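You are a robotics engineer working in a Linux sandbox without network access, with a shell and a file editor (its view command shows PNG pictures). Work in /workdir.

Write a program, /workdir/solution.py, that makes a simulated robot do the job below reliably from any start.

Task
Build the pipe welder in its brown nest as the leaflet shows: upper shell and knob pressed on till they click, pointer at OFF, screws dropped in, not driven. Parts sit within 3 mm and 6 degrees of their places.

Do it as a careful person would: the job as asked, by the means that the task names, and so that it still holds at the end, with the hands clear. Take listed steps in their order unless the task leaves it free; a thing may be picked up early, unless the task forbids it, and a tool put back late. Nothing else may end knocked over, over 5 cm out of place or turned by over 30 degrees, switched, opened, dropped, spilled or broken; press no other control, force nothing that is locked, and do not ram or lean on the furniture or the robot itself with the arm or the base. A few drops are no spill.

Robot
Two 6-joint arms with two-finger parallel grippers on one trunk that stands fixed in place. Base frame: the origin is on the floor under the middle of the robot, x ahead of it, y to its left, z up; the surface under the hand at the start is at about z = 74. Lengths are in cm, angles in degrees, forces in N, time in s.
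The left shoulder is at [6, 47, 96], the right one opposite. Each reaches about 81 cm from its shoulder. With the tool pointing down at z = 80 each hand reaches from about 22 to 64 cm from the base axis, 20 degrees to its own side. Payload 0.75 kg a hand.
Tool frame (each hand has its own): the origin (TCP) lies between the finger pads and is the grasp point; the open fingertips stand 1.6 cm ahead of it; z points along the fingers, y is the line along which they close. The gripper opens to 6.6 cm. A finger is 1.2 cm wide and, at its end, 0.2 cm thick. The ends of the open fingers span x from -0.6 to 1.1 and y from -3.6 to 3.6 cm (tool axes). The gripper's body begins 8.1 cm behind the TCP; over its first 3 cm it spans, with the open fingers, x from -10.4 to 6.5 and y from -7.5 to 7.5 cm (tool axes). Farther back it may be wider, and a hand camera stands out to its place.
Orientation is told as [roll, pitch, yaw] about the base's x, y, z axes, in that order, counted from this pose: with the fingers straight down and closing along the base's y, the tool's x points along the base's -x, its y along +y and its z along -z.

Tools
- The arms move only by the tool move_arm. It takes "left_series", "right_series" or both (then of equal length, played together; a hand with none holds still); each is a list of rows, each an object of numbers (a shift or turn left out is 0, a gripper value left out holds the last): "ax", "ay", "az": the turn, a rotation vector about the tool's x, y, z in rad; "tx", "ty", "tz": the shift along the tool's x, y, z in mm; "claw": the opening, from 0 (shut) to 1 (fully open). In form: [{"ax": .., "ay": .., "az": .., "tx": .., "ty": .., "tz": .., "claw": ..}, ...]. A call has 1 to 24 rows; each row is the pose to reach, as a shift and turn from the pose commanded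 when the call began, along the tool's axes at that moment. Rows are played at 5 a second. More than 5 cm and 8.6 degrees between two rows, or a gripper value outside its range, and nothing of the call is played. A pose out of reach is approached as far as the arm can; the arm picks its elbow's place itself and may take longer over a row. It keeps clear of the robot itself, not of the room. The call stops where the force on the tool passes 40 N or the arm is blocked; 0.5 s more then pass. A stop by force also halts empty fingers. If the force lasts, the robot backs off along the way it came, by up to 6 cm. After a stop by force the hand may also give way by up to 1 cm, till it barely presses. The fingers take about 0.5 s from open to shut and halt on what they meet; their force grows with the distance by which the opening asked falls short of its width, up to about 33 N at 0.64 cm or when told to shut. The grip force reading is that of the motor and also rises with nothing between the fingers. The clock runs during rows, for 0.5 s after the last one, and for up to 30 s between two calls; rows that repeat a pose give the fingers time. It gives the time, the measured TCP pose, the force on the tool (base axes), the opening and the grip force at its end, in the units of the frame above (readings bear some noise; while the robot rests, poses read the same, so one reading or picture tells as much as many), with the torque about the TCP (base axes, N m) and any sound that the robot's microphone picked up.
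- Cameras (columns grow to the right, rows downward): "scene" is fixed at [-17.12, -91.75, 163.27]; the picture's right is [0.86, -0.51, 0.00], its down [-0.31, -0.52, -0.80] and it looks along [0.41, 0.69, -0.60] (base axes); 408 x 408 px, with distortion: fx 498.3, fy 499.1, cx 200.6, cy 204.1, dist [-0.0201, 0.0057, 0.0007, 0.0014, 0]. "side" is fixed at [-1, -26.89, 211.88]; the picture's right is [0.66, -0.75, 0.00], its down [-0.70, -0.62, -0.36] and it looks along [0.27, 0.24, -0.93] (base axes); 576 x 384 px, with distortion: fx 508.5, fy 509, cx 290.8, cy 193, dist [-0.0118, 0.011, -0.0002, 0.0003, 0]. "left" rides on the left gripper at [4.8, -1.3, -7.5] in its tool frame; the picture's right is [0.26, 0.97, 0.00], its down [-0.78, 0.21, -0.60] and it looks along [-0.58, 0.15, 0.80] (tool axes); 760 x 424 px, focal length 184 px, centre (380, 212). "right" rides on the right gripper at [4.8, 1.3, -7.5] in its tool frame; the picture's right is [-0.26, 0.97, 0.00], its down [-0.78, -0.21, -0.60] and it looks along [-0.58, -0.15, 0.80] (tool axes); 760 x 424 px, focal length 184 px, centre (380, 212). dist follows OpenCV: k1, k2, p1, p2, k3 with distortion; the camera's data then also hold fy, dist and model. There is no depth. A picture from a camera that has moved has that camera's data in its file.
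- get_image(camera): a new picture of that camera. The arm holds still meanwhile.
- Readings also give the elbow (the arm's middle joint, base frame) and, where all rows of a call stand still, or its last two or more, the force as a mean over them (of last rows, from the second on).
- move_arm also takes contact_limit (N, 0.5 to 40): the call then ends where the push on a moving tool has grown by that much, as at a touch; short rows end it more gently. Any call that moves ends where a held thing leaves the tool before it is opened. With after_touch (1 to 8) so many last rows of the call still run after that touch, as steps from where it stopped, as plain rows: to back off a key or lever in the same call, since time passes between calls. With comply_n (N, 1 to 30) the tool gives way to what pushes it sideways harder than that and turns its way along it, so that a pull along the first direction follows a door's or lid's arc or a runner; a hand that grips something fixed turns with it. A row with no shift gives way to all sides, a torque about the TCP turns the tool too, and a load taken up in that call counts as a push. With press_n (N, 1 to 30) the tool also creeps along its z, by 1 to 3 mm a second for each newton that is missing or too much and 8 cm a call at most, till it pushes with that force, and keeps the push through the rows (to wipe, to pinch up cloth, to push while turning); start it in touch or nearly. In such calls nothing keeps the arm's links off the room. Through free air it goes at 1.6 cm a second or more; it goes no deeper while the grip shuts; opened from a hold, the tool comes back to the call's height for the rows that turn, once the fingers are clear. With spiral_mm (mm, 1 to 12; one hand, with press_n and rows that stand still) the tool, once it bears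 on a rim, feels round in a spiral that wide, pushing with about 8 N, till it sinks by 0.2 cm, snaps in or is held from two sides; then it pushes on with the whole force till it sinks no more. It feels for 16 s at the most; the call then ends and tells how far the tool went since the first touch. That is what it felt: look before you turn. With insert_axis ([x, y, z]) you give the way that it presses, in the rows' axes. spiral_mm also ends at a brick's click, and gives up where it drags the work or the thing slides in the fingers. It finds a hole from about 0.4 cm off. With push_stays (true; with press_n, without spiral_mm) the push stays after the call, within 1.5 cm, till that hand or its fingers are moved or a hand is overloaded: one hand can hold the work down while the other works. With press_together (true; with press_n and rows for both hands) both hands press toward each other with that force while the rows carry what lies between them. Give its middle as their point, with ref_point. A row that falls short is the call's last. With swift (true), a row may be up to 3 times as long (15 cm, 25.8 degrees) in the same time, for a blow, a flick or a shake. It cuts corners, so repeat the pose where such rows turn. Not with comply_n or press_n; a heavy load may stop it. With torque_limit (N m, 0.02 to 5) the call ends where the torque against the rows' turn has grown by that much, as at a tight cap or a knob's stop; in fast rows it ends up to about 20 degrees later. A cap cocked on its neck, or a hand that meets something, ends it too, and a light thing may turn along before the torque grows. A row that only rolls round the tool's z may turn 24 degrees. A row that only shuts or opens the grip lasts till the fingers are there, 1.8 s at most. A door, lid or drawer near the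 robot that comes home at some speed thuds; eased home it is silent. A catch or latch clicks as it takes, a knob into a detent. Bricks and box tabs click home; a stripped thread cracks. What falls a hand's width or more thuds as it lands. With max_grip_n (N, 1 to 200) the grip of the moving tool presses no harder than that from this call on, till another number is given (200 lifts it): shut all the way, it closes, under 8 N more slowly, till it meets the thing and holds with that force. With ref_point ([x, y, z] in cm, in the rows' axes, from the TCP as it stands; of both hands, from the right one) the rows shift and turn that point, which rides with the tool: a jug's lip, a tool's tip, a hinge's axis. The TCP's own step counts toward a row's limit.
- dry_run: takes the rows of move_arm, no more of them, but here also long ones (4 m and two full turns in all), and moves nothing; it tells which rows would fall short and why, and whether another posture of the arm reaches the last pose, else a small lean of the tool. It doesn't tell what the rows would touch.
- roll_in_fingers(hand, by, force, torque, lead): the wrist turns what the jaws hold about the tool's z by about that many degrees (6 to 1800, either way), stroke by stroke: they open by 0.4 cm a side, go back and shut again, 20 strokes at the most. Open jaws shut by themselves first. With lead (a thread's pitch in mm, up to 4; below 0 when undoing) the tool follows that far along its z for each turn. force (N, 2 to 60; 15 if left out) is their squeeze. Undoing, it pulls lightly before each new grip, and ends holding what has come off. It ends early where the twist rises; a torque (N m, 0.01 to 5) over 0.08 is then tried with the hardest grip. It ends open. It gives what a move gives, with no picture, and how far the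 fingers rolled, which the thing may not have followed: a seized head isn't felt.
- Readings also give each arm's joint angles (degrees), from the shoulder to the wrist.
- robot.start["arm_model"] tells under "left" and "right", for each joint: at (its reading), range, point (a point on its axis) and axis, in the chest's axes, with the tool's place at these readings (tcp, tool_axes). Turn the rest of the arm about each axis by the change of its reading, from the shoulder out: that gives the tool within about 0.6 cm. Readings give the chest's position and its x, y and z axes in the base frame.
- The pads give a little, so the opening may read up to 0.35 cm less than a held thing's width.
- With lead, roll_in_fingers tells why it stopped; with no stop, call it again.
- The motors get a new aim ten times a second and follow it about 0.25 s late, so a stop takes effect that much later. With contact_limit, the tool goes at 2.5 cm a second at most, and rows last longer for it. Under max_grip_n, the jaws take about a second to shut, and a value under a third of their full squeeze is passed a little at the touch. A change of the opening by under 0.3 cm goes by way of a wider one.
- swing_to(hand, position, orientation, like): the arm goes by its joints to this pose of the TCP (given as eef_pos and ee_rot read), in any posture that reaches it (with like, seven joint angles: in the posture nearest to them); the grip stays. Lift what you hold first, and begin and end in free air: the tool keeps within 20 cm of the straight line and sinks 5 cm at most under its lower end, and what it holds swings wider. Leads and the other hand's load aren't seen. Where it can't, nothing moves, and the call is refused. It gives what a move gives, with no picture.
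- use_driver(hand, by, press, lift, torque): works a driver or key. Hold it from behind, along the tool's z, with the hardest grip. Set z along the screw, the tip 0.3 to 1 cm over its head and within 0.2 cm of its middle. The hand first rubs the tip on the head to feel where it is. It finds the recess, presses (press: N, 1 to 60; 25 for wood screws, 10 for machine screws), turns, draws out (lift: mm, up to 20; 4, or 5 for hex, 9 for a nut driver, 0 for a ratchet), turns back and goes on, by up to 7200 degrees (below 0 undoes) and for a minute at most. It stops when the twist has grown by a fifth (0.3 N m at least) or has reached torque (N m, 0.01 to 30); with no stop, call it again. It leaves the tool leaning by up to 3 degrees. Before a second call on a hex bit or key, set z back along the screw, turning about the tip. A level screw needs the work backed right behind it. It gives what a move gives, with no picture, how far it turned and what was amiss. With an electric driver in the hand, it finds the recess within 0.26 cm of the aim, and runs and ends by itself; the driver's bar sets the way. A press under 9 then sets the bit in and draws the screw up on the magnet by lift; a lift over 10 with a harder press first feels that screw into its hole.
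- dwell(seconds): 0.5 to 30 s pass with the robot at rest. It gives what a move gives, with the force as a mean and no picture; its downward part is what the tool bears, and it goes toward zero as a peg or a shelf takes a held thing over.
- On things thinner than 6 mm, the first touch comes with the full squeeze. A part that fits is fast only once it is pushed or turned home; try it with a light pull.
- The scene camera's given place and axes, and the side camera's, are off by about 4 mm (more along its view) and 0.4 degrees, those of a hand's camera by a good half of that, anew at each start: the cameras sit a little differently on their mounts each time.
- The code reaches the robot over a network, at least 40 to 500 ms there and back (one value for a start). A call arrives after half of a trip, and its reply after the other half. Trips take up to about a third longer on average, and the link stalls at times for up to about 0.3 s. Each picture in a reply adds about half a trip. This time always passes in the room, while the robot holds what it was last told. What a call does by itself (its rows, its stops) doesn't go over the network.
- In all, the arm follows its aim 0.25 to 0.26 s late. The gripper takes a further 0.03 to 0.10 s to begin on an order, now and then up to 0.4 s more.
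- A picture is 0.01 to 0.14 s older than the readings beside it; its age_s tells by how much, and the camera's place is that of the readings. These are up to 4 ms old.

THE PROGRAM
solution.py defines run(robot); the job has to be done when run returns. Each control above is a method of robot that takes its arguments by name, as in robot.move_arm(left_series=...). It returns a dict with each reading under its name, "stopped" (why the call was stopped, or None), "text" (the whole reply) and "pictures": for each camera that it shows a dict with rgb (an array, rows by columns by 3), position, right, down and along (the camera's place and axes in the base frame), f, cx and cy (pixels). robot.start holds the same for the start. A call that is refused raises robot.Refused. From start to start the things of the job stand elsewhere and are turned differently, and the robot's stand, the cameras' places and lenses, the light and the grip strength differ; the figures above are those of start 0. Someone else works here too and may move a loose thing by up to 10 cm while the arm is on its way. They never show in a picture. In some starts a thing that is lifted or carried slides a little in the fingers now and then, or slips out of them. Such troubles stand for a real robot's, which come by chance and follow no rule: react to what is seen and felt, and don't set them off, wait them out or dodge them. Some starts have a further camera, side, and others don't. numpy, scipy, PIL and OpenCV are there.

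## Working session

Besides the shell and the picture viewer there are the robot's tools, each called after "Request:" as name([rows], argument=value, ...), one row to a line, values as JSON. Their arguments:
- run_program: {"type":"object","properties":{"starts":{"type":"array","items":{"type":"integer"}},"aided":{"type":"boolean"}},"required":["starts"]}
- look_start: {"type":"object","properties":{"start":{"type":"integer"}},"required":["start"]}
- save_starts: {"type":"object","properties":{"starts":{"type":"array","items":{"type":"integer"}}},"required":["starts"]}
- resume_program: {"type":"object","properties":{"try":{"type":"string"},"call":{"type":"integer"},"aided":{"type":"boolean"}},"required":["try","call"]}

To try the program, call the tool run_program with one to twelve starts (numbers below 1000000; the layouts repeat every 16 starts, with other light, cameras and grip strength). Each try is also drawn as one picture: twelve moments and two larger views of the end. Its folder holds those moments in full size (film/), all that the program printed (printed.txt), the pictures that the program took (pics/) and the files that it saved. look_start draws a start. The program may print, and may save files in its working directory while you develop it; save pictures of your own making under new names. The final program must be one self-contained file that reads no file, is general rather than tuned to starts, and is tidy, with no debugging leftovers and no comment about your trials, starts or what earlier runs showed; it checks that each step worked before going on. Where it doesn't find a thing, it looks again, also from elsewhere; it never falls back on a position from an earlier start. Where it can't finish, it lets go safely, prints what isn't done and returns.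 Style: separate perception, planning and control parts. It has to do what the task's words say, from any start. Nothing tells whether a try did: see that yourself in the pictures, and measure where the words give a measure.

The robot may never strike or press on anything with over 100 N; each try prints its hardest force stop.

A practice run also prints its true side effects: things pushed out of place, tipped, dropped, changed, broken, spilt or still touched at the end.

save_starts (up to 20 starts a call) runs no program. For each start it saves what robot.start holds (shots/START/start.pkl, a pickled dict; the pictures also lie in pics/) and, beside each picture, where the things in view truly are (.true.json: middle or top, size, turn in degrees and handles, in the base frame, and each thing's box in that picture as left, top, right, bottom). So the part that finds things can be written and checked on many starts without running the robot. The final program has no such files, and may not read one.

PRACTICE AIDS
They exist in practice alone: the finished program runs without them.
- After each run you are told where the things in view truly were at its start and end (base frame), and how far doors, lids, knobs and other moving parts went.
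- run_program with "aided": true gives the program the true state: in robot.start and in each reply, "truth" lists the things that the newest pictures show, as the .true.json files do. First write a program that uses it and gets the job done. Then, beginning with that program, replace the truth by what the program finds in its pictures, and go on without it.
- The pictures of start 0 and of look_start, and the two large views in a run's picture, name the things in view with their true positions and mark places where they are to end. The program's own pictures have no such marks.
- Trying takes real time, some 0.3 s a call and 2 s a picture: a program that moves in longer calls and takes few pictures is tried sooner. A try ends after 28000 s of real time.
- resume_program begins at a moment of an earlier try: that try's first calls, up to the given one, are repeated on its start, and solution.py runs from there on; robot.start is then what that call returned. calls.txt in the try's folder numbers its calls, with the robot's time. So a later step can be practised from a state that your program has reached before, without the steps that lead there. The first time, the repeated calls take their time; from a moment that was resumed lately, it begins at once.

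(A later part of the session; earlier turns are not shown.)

```bash
cd /workdir; cat src/j_work.py
```

```text
# ======================================================================================
# The job: handling the parts
# ======================================================================================

SCREW_GAP = 0.25
HARDEST_PRESS = 13.0
ATTEMPTS = 10


class Load:
    """A part in a hand. held is its pose in the tool's frame, goal the pose that it is to take.

    pinch: the part's point between the fingertips. twist: the turn about its axis with which it is set down.
    """

    def __init__(self, name, move, held, asked):
        self.name, self.kind, self.move, self.arm = name, KINDS[name], move, move.arm
        self.held, self.pinch, self.support = held, apply(inverse(held), TIP), 0.0
        self.goal, self.twist, self.views, self.tries = move.goal, pose(), [], 0
        self.least_gap = max(self.arm.gap - 0.4, (self.arm.gap + asked) / 2)

    def refine(self, view, scene):
        """Finds the part's pose in the tool's frame anew, as it may have slid or turned."""
        if not self.is_held():
            raise Mishap("the %s slipped out" % self.name)
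        if self.kind.screw or self.kind.stem and self.tries:
            self._refine_by_ends(view)
        elif not self.kind.stem:
            self._refine_by_edges(view, scene.backdrop([self.name], apply(view.tool, TIP)))

    def _refine_by_ends(self, view):
        self.views = self.views[-1:] + [view]
        if len(self.views) == 2:
            place = view.tool @ self.held
            sight = ScrewSight(self.views, place) if self.kind.screw else StemSight(self.views, place, self.kind)
            self.held = inverse(view.tool) @ sight.pose(0.2, view.tool[:3, 1])
            note("rod", self.arm.gap, sight.head, sight.head_noise, sight.end, sight.end_noise, lean_of(self.place()), screw=sight)

    def _refine_by_edges(self, view, others):
        """One picture hardly tells depth, so a pose leaves the last one only by turning, or by sliding one way."""
        def fit_from(pitch=0, x=0, z=0, doubts=(0.05, 3.0, 0.05)):
            start, expected = (view.tool @ shifted(pitched(held, pitch), (x, 0, z)) for held in (self.held, pinched))
            prior = belief([doubts[0], 0.03, doubts[2]], [1.2, doubts[1], 1.2], view.tool)
            return Fit([view], self.kind.shape, start, carried(prior, start[:3, 3] - apply(view.tool, TIP)), others,
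                       (6, 4, 3, 2), 3.0 if self.kind.big else 2.0, expected)

        hidden, view.hidden = view.hidden, view.bare
        pinched = shifted(self.held, TIP - apply(self.held, self.pinch))
        fit = first = fit_from() if self.support else fit_from(doubts=(0.07, 2.0, 0.15))
        if fit.support < max(0.92 * self.support, 0.3):
            fits = [fit_from(pitch=pitch, doubts=(doubt, 5, doubt)) for size, doubt in ((7, 0.07), (16, 0.15), (28, 0.2))
                    for pitch in (-size, size)]
            fits += [fit_from(x=x, doubts=(0.2, 2, 0.04)) for x in (-0.4, 0.4)]
            fits += [fit_from(z=z, doubts=(0.04, 2, 0.2)) for z in (-0.3, 0.3, 0.7)]
            other = max(fits, key=lambda found: found.support)
            fit = other if other.support > fit.support * (1.06 if self.kind.big else 1.17) + 0.02 else fit
        view.hidden = hidden
        note("held", self.name, "%.2f" % fit.support, fit.count, difference(self.held, inverse(view.tool) @ fit.place), "" if fit is first else "other %.2f" % first.support, fit=fit)
        self.held = inverse(view.tool) @ fit.place
        if fit is not first or not self.support:
            self.pinch = apply(inverse(self.held), TIP)
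        self.support = max(fit.support, 0.95 * self.support)

    def is_held(self):
        return self.arm.gap > self.least_gap

    def place(self):
        return self.arm.tool @ self.held

    def miss(self):
        return apply(self.goal, self.kind.nose) - apply(self.place(), self.kind.nose)

    def height(self):
        return -self.miss()[2]

    def entered(self):
        return self.height() < (0.3 if self.name == "heater unit" else self.kind.entry - 0.22)

    def tool_at(self, height):
        """The tool's pose that holds the part at a height over its goal."""
        return shifted(self.goal, height * UP) @ inverse(self.held)

    def lower(self, height, force):
        """Goes down to a height over the goal, or till the part bears on something with a force."""
        for step in range(12):
            way = self.height() - height
            if way < 0.04 or self.arm.force[2] > force:
                break
            self.arm.sink(min(way + 0.05, 0.4), 0.14)


class Worker:
    """Picks the parts up and sets them in."""

    def __init__(self, lookout):
        self.lookout, self.scene, self.arms = lookout, lookout.scene, lookout.arms
        self.load, self.upset = None, False

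    def pick(self, name, move):
        """Takes a part up."""
        arm, grasp, scene, kind, lookout = move.arm, move.grasp, self.scene, KINDS[name], self.lookout
        lookout.use(arm)
        scene.places[name] = move.start
        tool, gap = grasp.twisted(move.start, move.twist) @ grasp.hand, grasp.gap(move.twist)
        rise = apply(move.start, kind.skin)[:, 2].max() - apply(tool, finger_points(gap))[:, 2].min() + 0.8
        arm.travel(shifted(tool, rise * UP), max(gap, 2.5), CRUISE)
        view = lookout.look(arm)
        doubt, tipping = (0.06 if scene.at_home(name) else 0.2), (0.7 if lean_of(move.start) < 3 else 3.0)
        fit = lookout.measure(name, [view], move.start, [doubt, doubt, 0.04 * tipping], [tipping, tipping, 12 * doubt])
        if not scene.at_home(name) and lookout.shows(name, view, fit.place) < 0.1 and fit.support < 0.35:
            raise Mishap("the %s isn't where it was" % name)
        scene.places[name] = fit.place
        tool = arm.tool @ inverse(view.tool) @ grasp.twisted(fit.place, move.twist) @ grasp.hand
        miss = arm.home_in(tool, across=0.08 if kind.screw else 0.12, tries=4, gap=gap)
        if grasp.width > 1:
            arm.set_gap(grasp.width - 0.1)
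        asked = SCREW_GAP if kind.screw else 0.0
        arm.set_gap(asked)
        held = inverse(arm.tool) @ tool @ inverse(grasp.hand)
        held = shifted(inverse(grasp.hand), (apply(held, apply(grasp.hand, TIP)) - TIP) * [1, 0, 1])
        note("grip", name, miss, arm.gap, arm.grip, arm.force[2])
        if not max(grasp.width - 0.45, asked + 0.05) < arm.gap < grasp.width + 0.3:
            arm.set_gap(gap)
            arm.rise(rise)
            raise Mishap("the fingers missed the %s" % name)
        load = self.load = Load(name, move, held, asked)
        load.twist = inverse(self.target(load)) @ move.goal
        arm.rise(3.5)
        load.refine(lookout.look(arm, load), scene)

    def target(self, load):
        """The load's goal in the scene. Its own goal also allows for the arm's error."""
        return (self.scene.seat(load.name) if load.move.to_seat else load.move.goal) @ load.twist

    def is_reachable(self, load):
        """Whether the hand can bring a load to its goal, the way that it now sits in the fingers."""
        arm, tool = load.arm, load.tool_at(0)
        if not arm.chain.reaches(arm.chain.forward(arm.calibration.joints(tool)), 0.3):
            return False
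        if angle_between(load.held, inverse(load.move.grasp.hand)) < 4:
            return True
        judge = Judge(self.scene.relief([load.name]))
        return judge.relief.room(apply(tool, BODY_POINTS), 0.2) > 0 and judge.fingers_room(tool, arm.gap, 0.0) > -0.5

    def carry(self, load, height):
        """Brings a load over its goal, or over one that looks alike if it has turned in the fingers."""
        arm = load.arm
        for attempt in range(3):
            if not self.is_reachable(load):
                _, goal = Judge(self.scene.relief([load.name])).best(
                    arm, inverse(load.held), [load.goal @ twist for twist in load.kind.alike()], arm.gap, height, 0.35, 0.4)
                if goal is None:
                    break
                load.twist, load.goal = load.twist @ inverse(load.goal) @ goal, goal
            hanging = apply(arm.tool, TIP)[2] - apply(load.place(), load.kind.skin)[:, 2].min()
            arm.travel(load.tool_at(height), None, CRUISE + hanging)
            self.sight(load)
            if self.is_reachable(load):
                return
        raise Mishap("the %s has turned in the fingers" % load.name)

    def sight(self, load):
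        """Measures the load and its goal in one picture."""
        view = self.lookout.look(load.arm, load)
        if load.move.to_seat and self.scene.seated:
            self.lookout.find_shell(view)
        load.refine(view, self.scene)
        load.goal = load.arm.tool @ inverse(view.tool) @ self.target(load)

    def set_down(self, load):
        """Stands a load on the bench."""
        load.arm.glide(load.tool_at(0.5), step=0.6)
        load.lower(-0.15, 5.0)
        self.scene.places[load.name] = self.target(load) @ inverse(load.goal) @ shifted(load.place(), -load.height() * UP)
        self.let_go(load)

    def let_go(self, load):
        """Opens the fingers as far as there is room, and lifts them clear."""
        arm, width, judge = load.arm, load.move.grasp.width, Judge(self.scene.relief([load.name]))
        tool = self.target(load) @ inverse(load.goal) @ arm.tool
        top = apply(load.place(), load.kind.skin)[:, 2].max()
        arm.relax()
        self.load, gap = None, judge.widest(tool, width)
        arm.set_gap(gap)
        note("open", gap, arm.gap, arm.grip, arm.force[2])
        if arm.gap > gap + 0.05 and arm.grip > 1.5:
            gap = min(arm.gap + 0.4, FULL_GAP)
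            arm.set_gap(gap)
        wider = judge.widest(shifted(tool, 0.5 * UP), width)
        if wider > gap + 0.3:
            arm.rise(0.6)
            arm.set_gap(wider)
        arm.rise(max(top - apply(arm.tool, finger_points(arm.gap))[:, 2].min() + 1.0, 1.0))

    def try_entry(self, load):
        """Lands a load on its seat's rim and feels for the way in. Tells whether it went in."""
        arm, kind = load.arm, load.kind
        across = unit(load.tool_at(0)[:3, 1] * [1, 1, 0])
        along = np.cross(UP, across) * (-1) ** load.tries
        landing = load.goal
        if kind.slant:
            landing = nudged(landing, np.r_[0.1 * along + 0.05 * UP, np.radians(kind.slant) * np.cross(along, UP)])
        if kind.screw:
            landing = shifted(landing, along * min(0.06 * (load.tries // 2 % 4), 0.15))
        arm.home_in(shifted(landing, (kind.entry + (0.3 if kind.big else 0.2)) * UP) @ inverse(load.held),
                    apply(load.held, kind.nose), 0.06 if kind.screw else 0.08, 0.15, 3)
        trace = [state(load)]
        if load.name == "heater unit":
            load.lower(0.12, 5.0)
        elif arm.force[2] < 5:
            arm.sink(load.height() - kind.entry + (0.08 if kind.slant else 0.18))
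        trace += ["land", state(load)]
        if not kind.slant and not load.entered() and arm.force[2] < 4:
            arm.sink(0.15)
            trace += [state(load)]
        if not kind.screw and not load.entered() and arm.force[2] > 6:
            arm.push(UP * min(0.035 * (arm.force[2] - 4), 0.3))
            trace += ["ease", state(load)]
        if not kind.slant and not kind.screw and not load.entered():
            toward = unit(load.miss() * [1, 1, 0])
            arm.sweep(*[toward * reach for reach in (0.2, 0.35, 0.35, 0, 0)])
            trace += ["sweep", state(load)]
        if not kind.screw and not load.entered():
            miss = load.miss() * [1, 1, 0]
            middle, end = miss @ across, miss @ along - 0.24
            arm.sweep(*[across * (middle + side) + along * reach for side, reach in zip(
                [0.3, 0.3, -0.3, -0.3] * 3, np.linspace(end + 0.42, end, 12))], miss - 0.1 * along, miss - 0.1 * UP)
            trace += ["raster", state(load)]
        if not load.entered() and arm.force[2] < 4.5:
            arm.sink(0.15)
            trace += [state(load)]
        note("TRY", load.name, "IN" if load.entered() else "no", *trace)
        return load.entered()

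    def is_in_hole(self, load):
        """Checks with a look that a screw goes down its hole, and not past the shell."""
        view, kind = self.lookout.look(load.arm, load), load.kind
        place, hole = view.tool @ load.held, apply(self.scene.seat(load.name), kind.entry * UP)
        sunk = hole[2] - place[2, 3]
        sight = ScrewSight([view], place, sunk)
        across, along = sight.end + sight.axes @ (apply(place, sunk * UP) - hole)
        note("hole", across, along, sight.end_noise, state(load), screw=sight)
        return abs(across) < 0.3 and along > -0.5

    def push_home(self, load):
        """Takes a load that has entered down to where it can be let go. Tells whether it got there."""
        arm, kind, heard = load.arm, load.kind, len(load.arm.sounds)
        if kind.screw:
            load.lower(kind.entry - 0.5, 5.0)
            if not self.is_in_hole(load):
                return False
        elif not kind.stem:
            load.refine(self.lookout.look(arm, load), self.scene)
        note("in", state(load), lean_of(load.place()))
        if load.height() > kind.entry - 0.12 or lean_of(load.place()) > kind.slant + 4:
            return False
        load.lower(kind.drop, 7.0)
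        for wiggle in range(3):
            if load.height() > kind.drop + 0.15 and len(arm.sounds) == heard:
                miss = load.miss() * [1, 1, 0]
                arm.sweep(*[miss + [x, y, 0] for x, y in circle(0, 0, 0.2, 6)], miss)
                load.lower(kind.drop, 7.0)
                note("wiggle", state(load))
        if load.name == "pointer knob" and load.height() < 0.35 and len(arm.sounds) == heard:
            load.lower(-0.3, 9.0)
        note("down", state(load))
        return load.height() < kind.drop + 0.25 and length(load.miss()[:2]) < 0.33

    def insert(self, load):
        """Brings a load from over its seat into it, and lets it go."""
        arm, kind = load.arm, load.kind
        while not (self.try_entry(load) and self.push_home(load)):
            load.tries += 1
            if load.tries == (20 if kind.screw else 6 if kind.big else 10):
                raise Mishap("the %s doesn't go in" % load.name)
            arm.rise(max(kind.entry + 0.7 - load.height(), 0.3))
            if kind.screw or kind.stem:
                load.views = [self.lookout.look(arm, load)]
                arm.rise(1.0)
            self.sight(load)
            if not self.is_reachable(load):
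                self.carry(load, kind.entry + 1.2)
        self.scene.places[load.name] = self.target(load)
        self.let_go(load)

    def is_seated(self, name, arm):
        """Checks with a look whether a part that was let go sits in its seat."""
        arm.set_gap(max(arm.gap, min(arm.gap + 1.5, 4.0)))
        fit = self.lookout.standing(name, [self.lookout.look(arm)], self.scene.places[name])
        self.scene.places[name] = fit.place
        return fit.support > 0.22 and self.scene.in_seat(name)

    def catches(self):
        """How many catches hold, going by the sounds."""
        return self.lookout.sounds.count("snap") - self.lookout.sounds.count("pop")

    def press(self, name, button):
        """Presses on a point of a seated part with shut fingertips, till it clicks or the press is hard."""
        point = apply(self.scene.seat(name), button)
        choice = Judge(self.scene.relief()).pressing(self.arms, point + 0.3 * UP)
        if choice is None:
            return
        arm, tool = choice
        self.lookout.use(arm)
        arm.travel(shifted(tool, 1.5 * UP), 0, CRUISE)
        view, before = self.lookout.look(arm), self.catches()
        arm.home_in(arm.tool @ inverse(view.tool) @ shifted(tool, 0.2 * UP), across=0.15, along=0.2, tries=2)
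        for step in range(10):
            arm.sink(0.2)
            note("press", apply(arm.tool, TIP) - point, arm.force, arm.sounds)
            if arm.force[2] > HARDEST_PRESS or self.catches() != before:
                break
        arm.rise(2.5)

    def latch(self):
        """Presses the seated parts that have a catch until each has clicked. Tells whether they all hold."""
        names = [name for name in self.scene.seated if KINDS[name].buttons]
        for name in names[::-1]:
            for button in KINDS[name].buttons:
                if self.catches() < len(names):
                    self.press(name, button)
        return self.catches() >= len(names)

    def recover(self):
        """Gets the hand clear after a mishap, and stands what it still holds on the bench."""
        load, arm = self.load, self.lookout.active
        if load is not None:
            self.scene.places[load.name] = load.place()
        arm.rise(max(1.0, CRUISE - 1 - apply(arm.tool, TIP)[2]))
        if load is not None and load.is_held():
            load.move = Planner(self.scene, [arm], load.name).put_back(load.move, load.held)
            load.goal, load.twist = load.move.goal, pose()
            arm.travel(load.tool_at(2.0), None, CRUISE + 2)
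            self.set_down(load)
        self.load, self.upset = None, False

    def place(self, name):
        """Makes one move with a part. Tells whether it then sits in its seat."""
        move = Planner(self.scene, self.arms, name).next_move()
        if move is None:
            raise Mishap("no hand can take the %s as it lies" % name)
        note("PLAN", name, move.arm.side, move.grasp.width, move.grasp.lean, move.twist, move.to_seat, move.cost)
        self.pick(name, move)
        if not move.to_seat:
            self.carry(self.load, 1.5)
            self.set_down(self.load)
            return False
        self.carry(self.load, KINDS[name].entry + 1.2)
        self.insert(self.load)
        return self.is_seated(name, move.arm)

    def install(self, name):
        """Does one part's step of the leaflet. Tells whether that worked."""
        scene, jammed = self.scene, False
        for attempt in range(ATTEMPTS):
            note("ATTEMPT", name, attempt, snapshot=(self, name))
            try:
                if self.upset:
                    self.recover()
                if name not in scene.seated:
                    if not self.lookout.locate(name, attempt == 0):
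                        return False
                    if (jammed or not scene.in_seat(name)) and not self.place(name):
                        jammed = False
                        continue
                    scene.seat_part(name)
                if self.latch():
                    return True
                if KINDS[name].buttons:
                    scene.seated.remove(name)
                    jammed = True
            except Mishap as mishap:
                note("MISHAP", str(mishap))
                self.upset = True
        return False

    def withdraw(self):
        """Lets go of what is held and takes both hands away."""
        for attempt in range(4):
            try:
                if self.upset:
                    self.recover()
                for arm in self.arms:
                    self.lookout.park(arm)
                return
            except Mishap:
                self.upset = True


def pitched(held, degrees):
    """A held part's pose after it has turned about the line between the fingertips."""
    return pose(TIP) @ turn("y", degrees) @ pose(-TIP) @ held
```

```bash
cd /workdir; cat src/db_evidence.py src/d_scene.py src/da_station.py
```

```text
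def mismatch(rgb, colour, dimmest, brightest, palest, tolerance):
    """How badly pixels fit a colour, from 0 to 1, when that may show dimmer, brighter or paler."""
    colour = np.asarray(colour, np.float32)
    level, own_level = rgb.mean(-1), colour.mean(-1) + 1e-3
    tint, own_tint = rgb - level[..., None], colour - own_level[..., None]
    strength = np.einsum("...k,...k->...", own_tint, own_tint) + 1e-3
    light = np.clip(level / own_level, dimmest, brightest)
    share = np.clip(np.einsum("...k,...k->...", tint, own_tint) / strength, palest * light, 1.15 * light)
    tint = tint - share[..., None] * own_tint
    spread = 4 + tolerance * (0.1 * level + light * np.sqrt(strength))
    misses = np.einsum("...k,...k->...", tint, tint) / spread ** 2 + ((level - light * own_level) / (4 + 0.04 * level)) ** 2
    return np.minimum(misses / 9, 1)


class Evidence:
    """A view with its light evened out, and how little each of its pixels looks like the bare ground."""

    def __init__(self, view, ground):
        self.view = view
        expected, walls = ground.picture(view)
        known, self.valid = expected.any(2), view.hidden == 0
        expected = np.where(known[..., None], cv2.GaussianBlur(expected, (0, 0), 0.7), np.float32(BENCH))
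        rgb = cv2.GaussianBlur(view.rgb.astype(np.float32), (0, 0), 0.6)
        sample = (known & self.valid)[::4, ::4]
        if sample.any():
            rgb /= np.median((rgb / (expected + 1))[::4, ::4][sample], axis=0) + 0.01
        ratio = rgb[::4, ::4].mean(2) / (expected[::4, ::4].mean(2) + 1)
        weight = sample * (1 - mismatch(rgb[::4, ::4], expected[::4, ::4], 0.5, 1.4, 0.6, 0.1)) + np.float32(0.02)
        light = cv2.GaussianBlur(weight * np.where(weight > 0.1, ratio, 1), (0, 0), 5) / cv2.GaussianBlur(weight, (0, 0), 5)
        rgb /= cv2.resize(light, rgb.shape[1::-1])[..., None]
        dimmest = 0.8 - 0.55 * cv2.dilate(walls.astype(np.uint8), np.ones((7, 7), np.uint8)).astype(np.float32)
        surprise = np.min([mismatch(rgb, np.roll(expected, shift, (0, 1)), dimmest, 1.05, 0.72, 0.1)
                           for shift in ((0, 0), (1, 1), (1, -1), (-1, 1), (-1, -1))], 0)
        self.rgb, self.surprise = rgb.astype(np.float16), np.where(known, surprise, 0.6).astype(np.float16)

    def hide(self, solid, margin):
        self.valid &= self.view.mask(solid, margin) == 0

    def gain(self, where, colour):
        """How much better than the ground a part's colour explains some pixels, from -1 to 1."""
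        rgb = self.rgb[where].astype(np.float32)
        misses = mismatch(rgb, colour, 0.6, 1.25 + 30 / np.mean(colour), 0.45, 0.17)
        return (self.surprise[where] - PART_HANDICAP - (1 - PART_HANDICAP) * misses) * self.valid[where]

    def worth(self, points):
        """The pixels of some points, and how well the view shows them."""
        view = self.view
        pixels, sight = view.project(points), view.eye - points
        columns, rows = np.moveaxis(np.clip(np.rint(pixels), 0, view.size - 1).astype(int), -1, 0)
        distance = np.linalg.norm(sight, axis=-1)
        shown = view.usable(pixels) & self.valid[rows, columns] & (view.local(points)[..., 2] > 2)
        return (rows, columns), shown * (sight[..., 2].clip(0) / distance * 20 / distance) ** 2


PART_HANDICAP = 0.12


class Patch:
    """The piece of a view round a point, against which poses of parts are scored by their colours."""

    def __init__(self, evidence, point, radius):
        self.evidence, self.view = evidence, evidence.view
        depth = self.view.local(point)[2]
        self.pixel_area = depth ** 3 / length(point - self.view.eye) / self.view.focal.prod()
        corners = self.view.project(point + radius * np.array(list(itertools.product((-1, 1), (-1, 1), (-0.4, 0.6)))))
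        self.low, self.high = (np.clip(edge, 0, self.view.size).astype(int) for edge in (corners.min(0), corners.max(0)))
        self._gains = {}

    def gains(self, colour):
        if colour not in self._gains:
            window = np.s_[self.low[1]:self.high[1], self.low[0]:self.high[0]]
            self._gains[colour] = np.pad(self.evidence.gain(window, colour), 1)
        return self._gains[colour]

    def scores(self, solid, shifts, others=None, samples=500):
        """For each shift of a solid, the area that it explains better than the ground; and its area in view."""
        view = self.view
        corners = view.project(solid.corners())
        low, high = np.maximum(corners.min(0), self.low), np.minimum(corners.max(0), self.high)
        if (high <= low).any():
            return np.zeros(len(shifts)), 0.0
        stride = max(0.7, np.sqrt((high - low).prod() / samples))
        pixels = np.stack(np.meshgrid(*[np.arange(a + stride / 2, b, stride) for a, b in zip(low, high)]), -1).reshape(-1, 2)
        faces, _ = cast(solid if others is None else solid + others, view.eye, view.rays(pixels))
        own = (faces >= 0) & (faces < len(solid.faces))
        pixels, faces = pixels[own], faces[own]
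        centre = solid.corners().mean(0)
        moves = view.project(centre + shifts) - view.project(centre) - self.low + 1
        colours = solid.colours[faces] * np.where(solid.normals[faces, 2:] > 0.5, 1.0, 0.6)
        totals = np.zeros(len(shifts))
        for colour in set(map(tuple, colours)):
            gains = self.gains(colour)
            cells = np.clip(np.rint(pixels[(colours == colour).all(1), None] + moves), 0, np.array(gains.shape[::-1]) - 1)
            totals += gains[cells[..., 1].astype(int), cells[..., 0].astype(int)].sum(0)
        area = stride ** 2 * self.pixel_area
        return totals * area, view.usable(pixels).sum() * area


def grid_of_shifts(reach, step):
    steps = np.arange(-round(reach / step), round(reach / step) + 1) * step
    return np.array([(x, y, 0) for x in steps for y in steps])


class Finding:
    """A pose of a part. quality is the share of its area that its colours explain; score weighs in its edges."""

    def __init__(self, name, fit, explained, area, likelihood):
        self.name, self.fit, self.place, self.area = name, fit, fit.place, area
        self.quality = explained / max(area, 0.1)
        self.score = likelihood * (max(explained, 0) + 0.15 * area) * fit.support
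        self.plausible = self.score > max(0.13 * area, 0.15 * KINDS[name].footprint)


class Spot:
    """A point on the bench where something lies, with the views that show it best."""

    def __init__(self, point, evidences, ground, backdrop, radius, count=3):
        self.point, self.ground, self.backdrop = point, ground, backdrop
        ring = point + np.r_[[(0, 0, 0)], np.c_[circle(0, 0, 0.45 * radius, 6), np.ones(6)]]
        worths = [(evidence.worth(ring)[1], evidence) for evidence in evidences]
        worths = sorted([(worth.mean() * (worth > 0).mean() ** 2, evidence) for worth, evidence in worths],
                        key=lambda item: -item[0])
        self.patches = [Patch(evidence, point, 1.6 * radius) for worth, evidence in worths[:count]
                        if worth > 0.12 * worths[0][0]]

    def best_shift(self, kind, place, shifts, samples=500):
        totals, areas = zip(*[patch.scores(kind.shape.moved(place), shifts, None, samples) for patch in self.patches])
        totals = np.mean(totals, 0)
        return float(totals.max()), shifted(place, shifts[totals.argmax()]), float(np.mean(areas))

    def rest(self, kind, rotation, point, bias=(0, 0, 0)):
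        return settle(kind, shifted(rotation, point - apply(rotation, kind.middle)), self.ground, np.asarray(bias))

    def identify(self, name):
        """The pose of a part that explains the spot best."""
        kind = KINDS[name]
        wide, fine = (grid_of_shifts(4.0, 0.5), grid_of_shifts(0.6, 0.2)) if kind.big else (
            grid_of_shifts(1.2, 0.2), grid_of_shifts(0.3, 0.1))
        rough = []
        for number, (side, turns) in enumerate(kind.sides()):
            for yaw in np.arange(0, 360 / turns, 12 if kind.big else 20):
                rotation = turn("z", yaw) @ side
                flat = shifted(rotation, self.point - apply(rotation, kind.middle))
                flat = shifted(flat, (self.point[2] - SPOT_HEIGHT - apply(flat, kind.skin)[:, 2].min()) * UP)
                score, place, _ = self.best_shift(kind, flat, wide, 300)
                rough.append((score * likelihood_of(side), number, rotation, apply(place, kind.middle)))
        rough.sort(key=lambda item: -item[0])
        kept = [item for rank, item in enumerate(rough) if item[0] > 0.6 * rough[0][0] and
                sum(other[1] == item[1] for other in rough[:rank]) < (2 if item[1] else 6)][:12] or rough[:1]
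        findings = []
        for _, number, rotation, point in kept:
            starts = []
            for bias in np.r_[[(0, 0, 0)], np.c_[circle(0, 0, 0.25 * kind.radius, 4), np.zeros(4)]]:
                place = self.rest(kind, rotation, point, bias)
                if all(angle_between(place, other) > 4 for other in starts):
                    starts.append(place)
            place = max((self.best_shift(kind, start, fine) for start in starts), key=lambda item: item[0])[1]
            findings.append(self.refine(name, place, angle_between(place, rotation) > 1.5, likelihood_of(rotation)))
        return max(findings, key=lambda finding: finding.score)

    def refine(self, name, place, tipped, likelihood=1.0):
        kind = KINDS[name]
        loose = (4 if kind.big else 8) if tipped else 0.7
        prior = carried(belief([0.4, 0.4, 0.15 if tipped else 0.04], [loose, loose, 10]),
                        place[:3, 3] - apply(place, kind.middle))
        fit = Fit([patch.view for patch in self.patches], kind.shape, place, prior, self.backdrop,
                  (10, 6, 3, 2) if kind.big else (4, 3, 2), 5.0 if kind.big else 2.5)
        score, _, area = self.best_shift(kind, fit.place, np.zeros((1, 3)), 1500)
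        return Finding(name, fit, score, area, likelihood)


SPOT_HEIGHT = 0.6


def likelihood_of(side):
    """Parts mostly stand upright, and seldom on their heads."""
    return float(np.interp(lean_of(side), (0, 90, 180), (1.0, 0.88, 0.7)))


class Stock:
    """Finds the loose parts in some views."""

    CELL = 0.25

    def __init__(self, scene, views, names):
        fixed = [(BENCH_TOP + STATION).moved(scene.station)] + scene.solids(without=names)
        self.scene, self.ground = scene, Relief(scene.station, fixed)
        self.backdrop = join([BENCH_TOP.moved(scene.station), PLATES.moved(scene.station)])
        self.evidences = [Evidence(view, self.ground) for view in views]
        self.hide((LEAFLET + block(-21.5, 21.5, 4, 20, 0, 0.3, WHITE)).moved(scene.leaflet), 5)
        x, y = np.meshgrid(np.arange(-58, 48, self.CELL), np.arange(-21, 38, self.CELL))
        self.points = apply(scene.station, np.stack([x, y, 0 * x], -1))
        below = self.ground.height(self.points.reshape(-1, 3), 0.0)[0].reshape(x.shape)
        self.points[..., 2] += cv2.morphologyEx(below, cv2.MORPH_OPEN, np.ones((11, 11), np.uint8)) + SPOT_HEIGHT

    def hide(self, solid, margin=3):
        for evidence in self.evidences:
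            evidence.hide(solid, margin)

    def chart(self, colours):
        """For each point of the bench, how clearly the views show one of some colours there."""
        total, weight = np.zeros(self.points.shape[:2]), 0.05
        for evidence in self.evidences:
            (rows, columns), worth = evidence.worth(self.points)
            odd = (evidence.surprise[rows, columns] > 0.15) & (worth > 0)
            where = rows[odd], columns[odd]
            total[odd] += worth[odd] * np.max([evidence.gain(where, shade * np.array(colour)).clip(0)
                                               for colour in colours for shade in (1.0, 0.6)], 0)
            weight = weight + worth
        return total / weight

    def peaks(self, name, count, near=None, reach=0.0):
        """The points at which a part's colours show best."""
        kind = KINDS[name]
        chart = cv2.GaussianBlur(self.chart(kind.colours), (0, 0), 0.28 * kind.radius / self.CELL)
        if near is not None:
            chart[np.linalg.norm(self.points - near, axis=2) > reach] = 0
        found = []
        while len(found) < count and chart.max() > (0.02 if not found else max(0.02, 0.12 * found[0][0])):
            point = self.points[np.unravel_index(chart.argmax(), chart.shape)]
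            found.append((chart.max(), point))
            chart[np.linalg.norm(self.points - point, axis=2) < 1.1 * kind.radius] = 0
        return found

    def spot(self, point, radius):
        return Spot(point, self.evidences, self.ground, self.backdrop, radius)

    def assign(self, names, near=None, reach=0.0, expected=None):
        """The findings that share out the spots among some parts so as to explain the most. One may be expected."""
        points, findings = [], {}
        for row, name in enumerate(names):
            radius = KINDS[name].radius
            for _, point in self.peaks(name, 2 if KINDS[name].big else 4, near, reach):
                finding = self.spot(point, radius).identify(name)
                middle = apply(finding.place, KINDS[name].middle)
                column = next((k for k, other in enumerate(points) if length((other - middle)[:2]) < 0.8 * radius), len(points))
                points[column:column + 1] = points[column:column + 1] or [middle]
                if finding.plausible and finding.score > getattr(findings.get((row, column)), "score", 0):
                    findings[row, column] = finding
        scores = np.zeros((len(names), len(points)))
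        for cell, finding in findings.items():
            scores[cell] = finding.score * (1.3 if finding.name == expected else 1.0)
        return {names[row]: findings[row, column] for row, column in zip(*linear_sum_assignment(-scores))
                if (row, column) in findings}

    def take(self, names, near=None, reach=0.0):
        """Finds some parts, the big ones first."""
        found = self.assign([name for name in names if KINDS[name].big], near, reach)
        for finding in found.values():
            self.hide(KINDS[finding.name].shape.moved(finding.place))
        return {**found, **self.assign([name for name in names if not KINDS[name].big], near, reach)}


class Relief:
    """The height and the colour of everything on the bench, on a grid in the station's frame."""

    CELL = 0.1
    CORNER = np.array([-62.0, -32.0])
    SIZE = (1240, 760)

    def __init__(self, station, solids):
        self.station, self.to_station = station, inverse(station)
        solid = join(solids).moved(self.to_station)
        self.tops, self.colours = np.r_[0, solid.faces[..., 2].max(1).clip(0)], np.r_[[(0, 0, 0)], solid.colours]
        self.faces = np.zeros(self.SIZE[::-1], np.uint16)
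        cells = np.rint((solid.faces[..., :2] - self.CORNER) / self.CELL * 8).astype(np.int32)
        for face in np.argsort(self.tops[1:]):
            cv2.fillConvexPoly(self.faces, cells[face], int(face + 1), cv2.LINE_8, 3)
        self.heights = self.tops.astype(np.float32)[self.faces]
        self._grown = {}

    def picture(self, view):
        """The colours that a view should show (black where they aren't known), and where it shows side walls."""
        lens = np.array([[view.focal[0], 0, view.centre[0]], [0, view.focal[1], view.centre[1]], [0, 0, 1]])
        seen, levels = np.zeros(view.hidden.shape, np.uint16), np.zeros(view.hidden.shape, np.float32)
        for level in np.arange(0, min(self.tops.max(), 6.0), 0.2):
            plane = np.c_[self.station[:3, :2] * self.CELL, apply(self.station, np.r_[self.CORNER, level]) - view.eye]
            faces = cv2.warpPerspective(self.faces, lens @ view.camera[:3, :3].T @ plane, tuple(map(int, view.size)),
                                        flags=cv2.INTER_NEAREST)
            hit = (self.tops > level - 0.05)[faces]
            seen[hit], levels[hit] = faces[hit], level
        seen[view.rays(view.pixels())[..., 2] > -0.2] = 0
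        return self.colours.astype(np.float32)[seen], self.tops[seen] > levels + 0.18

    def height(self, points, margin):
        """The greatest height within a margin round each point, and the points' own heights."""
        if margin not in self._grown:
            size = 2 * int(round(margin / self.CELL)) + 1
            disc = cv2.getStructuringElement(cv2.MORPH_ELLIPSE if margin < 1 else cv2.MORPH_RECT, (size, size))
            self._grown[margin] = cv2.dilate(self.heights, disc)
        local = apply(self.to_station, points)
        cells = np.clip(np.rint((local[:, :2] - self.CORNER) / self.CELL).astype(int), 0, np.array(self.SIZE) - 1)
        return self._grown[margin][cells[:, 1], cells[:, 0]], local[:, 2]

    def room(self, points, margin):
        """How far some points could sink before one of them met something."""
        below, own = self.height(points, margin)
        return float((own - below).min())


def settle(kind, place, ground, bias=(0, 0, 0)):
    """The pose in which a part comes to rest on the ground: flat, or tipped over a step.

    bias shifts its centre of weight.
    """
    for step in range(3):
        points, centre = apply(place, kind.skin), apply(place, kind.middle)
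        below, own = ground.height(points, 0.0)
        if np.ptp(below) < 0.1 and step == 0:
            return shifted(place, (below - own).max() * UP)
        near = below - own > (below - own).max() - 1.2
        levers = (points[near] - centre - bias)[:, :2]
        limit = 0.1 if kind.big else 0.22
        lift, *slope = linprog([1, 0, 0], -np.c_[np.ones(len(levers)), levers], (own - below)[near],
                               bounds=[(None, None), (-limit, limit), (-limit, limit)]).x
        pivot = centre + bias
        place = pose(pivot + lift * UP, spin([slope[1], -slope[0], 0])) @ pose(-pivot) @ place
        if length(slope) < 0.03:
            break
    return place


class Scene:
    """Where the station and the parts are, as far as that is known."""

    def __init__(self, station):
        self.station = station
        self.leaflet = station @ flat_pose(-2, 18, 0)
        self.places = {name: station @ kind.home for name, kind in KINDS.items() if kind.home is not None}
        self.seated = []

    def shell(self):
        return self.places["lower shell"] if "lower shell" in self.seated else self.station @ SHELL_IN_NEST

    def seat(self, name):
        return (self.station @ SHELL_IN_NEST if name == "lower shell" else self.shell()) @ KINDS[name].seat

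    def seat_part(self, name, place=None):
        """Notes a part as seated. If its place was measured, all that is built moves with it."""
        self.places[name] = self.seat(name)
        self.seated += [] if name in self.seated else [name]
        if place is not None:
            self.places.update({other: place @ inverse(KINDS[name].seat) @ KINDS[other].seat for other in self.seated})

    def loose(self):
        """The parts that lie about, or whose places aren't known."""
        return [name for name, kind in KINDS.items() if name not in self.seated and not self.at_home(name)]

    def at_home(self, name):
        home = KINDS[name].home
        return home is not None and name in self.places and length((self.station @ home - self.places[name])[:3, 3]) < 0.6

    def in_seat(self, name):
        return KINDS[name].distance(self.places[name], self.seat(name)) < 0.35 + 0.01 * KINDS[name].radius

    def middle(self, name):
        return apply(self.places[name], KINDS[name].middle)

    def solids(self, without=(), near=None, radius=12.0):
        return [KINDS[name].shape.moved(place) for name, place in self.places.items() if name not in without
                and (near is None or length(self.middle(name) - near) < radius + KINDS[name].radius)]

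    def backdrop(self, without=(), near=None, radius=6.0):
        """What may stand before or behind a part."""
        return join([(BENCH_TOP + STATION).moved(self.station)] + self.solids(without, near, radius))

    def relief(self, without=()):
        return Relief(self.station, [STATION.moved(self.station), LEAFLET_ROOM.moved(self.leaflet)]
                      + self.solids(without))


def find_station(pictures):
    """The station's pose, roughly, from the brown plates in some pictures, and how well they match (0 to 1)."""
    cell, corner = 0.5, np.array([-10.0, -100.0])
    grid = np.stack(np.meshgrid(np.arange(240), np.arange(400)), -1) * cell + corner
    points = np.concatenate([grid, np.full(grid.shape[:2] + (1,), BENCH_Z + 0.8)], 2)
    total, count = 0.0, 1e-3
    for view in map(View, pictures):
        pixels = view.project(points)
        colours, seen = view.colours(pixels), view.usable(pixels) & (view.local(points)[..., 2] > 1)
        seen &= colours.max(2) > 45
        redness = (colours[..., 0] - colours[..., 1]) / (colours.sum(2) + 20)
        total, count = total + seen * np.clip((redness - 0.09) / 0.05, -1, 1), count + seen
    brown = (total / count).astype(np.float32)
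    best = (-1.0, None)
    for yaw in np.arange(-120, -59, 1.5):
        local = apply(turn("z", -yaw), points[:201, :121] - points[100, 60])
        inside, near = (np.any([(local[..., 0] > x0 - rim) & (local[..., 0] < x1 + rim) & (local[..., 1] > y0 - rim)
                                & (local[..., 1] < y1 + rim) for x0, x1, y0, y1, _ in (NEST, RACK, REST)], 0)
                        for rim in (0.0, 3.0))
        pattern = inside / inside.sum() - (near & ~inside) / (near & ~inside).sum()
        _, score, _, (column, row) = cv2.minMaxLoc(cv2.matchTemplate(brown, pattern.astype(np.float32), cv2.TM_CCORR))
        best = max(best, (score / 2, flat_pose(*grid[row + 100, column + 60], BENCH_Z, yaw)), key=lambda item: item[0])
    return best[::-1]


def find_leaflet(views, station):
    """The pose of the leaflet behind the station, from its bright rim in some views."""
    rim = [((x, 0.3), (x, -0.9)) for x in np.linspace(-19, 19, 12)]
    rim += [((side * 20.6, y), (side * 22.0, y)) for side in (-1, 1) for y in (1, 3, 5, 8)]
    rim = apply(turn("x", LEAFLET_SLOPE), np.concatenate([rim, np.zeros((len(rim), 2, 1))], 2))

    def best(xs, ys, yaws):
        places = np.array([station @ flat_pose(x, y, 0, yaw) for x, y, yaw in itertools.product(xs, ys, yaws)])
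        points = np.einsum("pij,nkj->pnki", places[:, :3, :3], rim) + places[:, None, None, :3, 3]
        total, count = 0.0, 1.0
        for view in views:
            pixels = view.project(points)
            seen = (view.usable(pixels) & (view.local(points)[..., 2] > 3)).all(2)
            levels = np.log(view.colours(pixels).min(3) + 20)
            total, count = total + seen * np.clip(4 * (levels[..., 0] - levels[..., 1]), -1, 1), count + seen
        return inverse(station) @ places[(total / count).mean(1).argmax()]

    rough = best(np.arange(-14, 8.1, 1.1), np.arange(17, 30, 0.8), np.arange(-21, 22, 3))
    steps = np.linspace(-1, 1, 7)
    return station @ best(rough[0, 3] + 1.2 * steps, rough[1, 3] + 0.9 * steps, yaw_of(rough) + 3 * steps)
```

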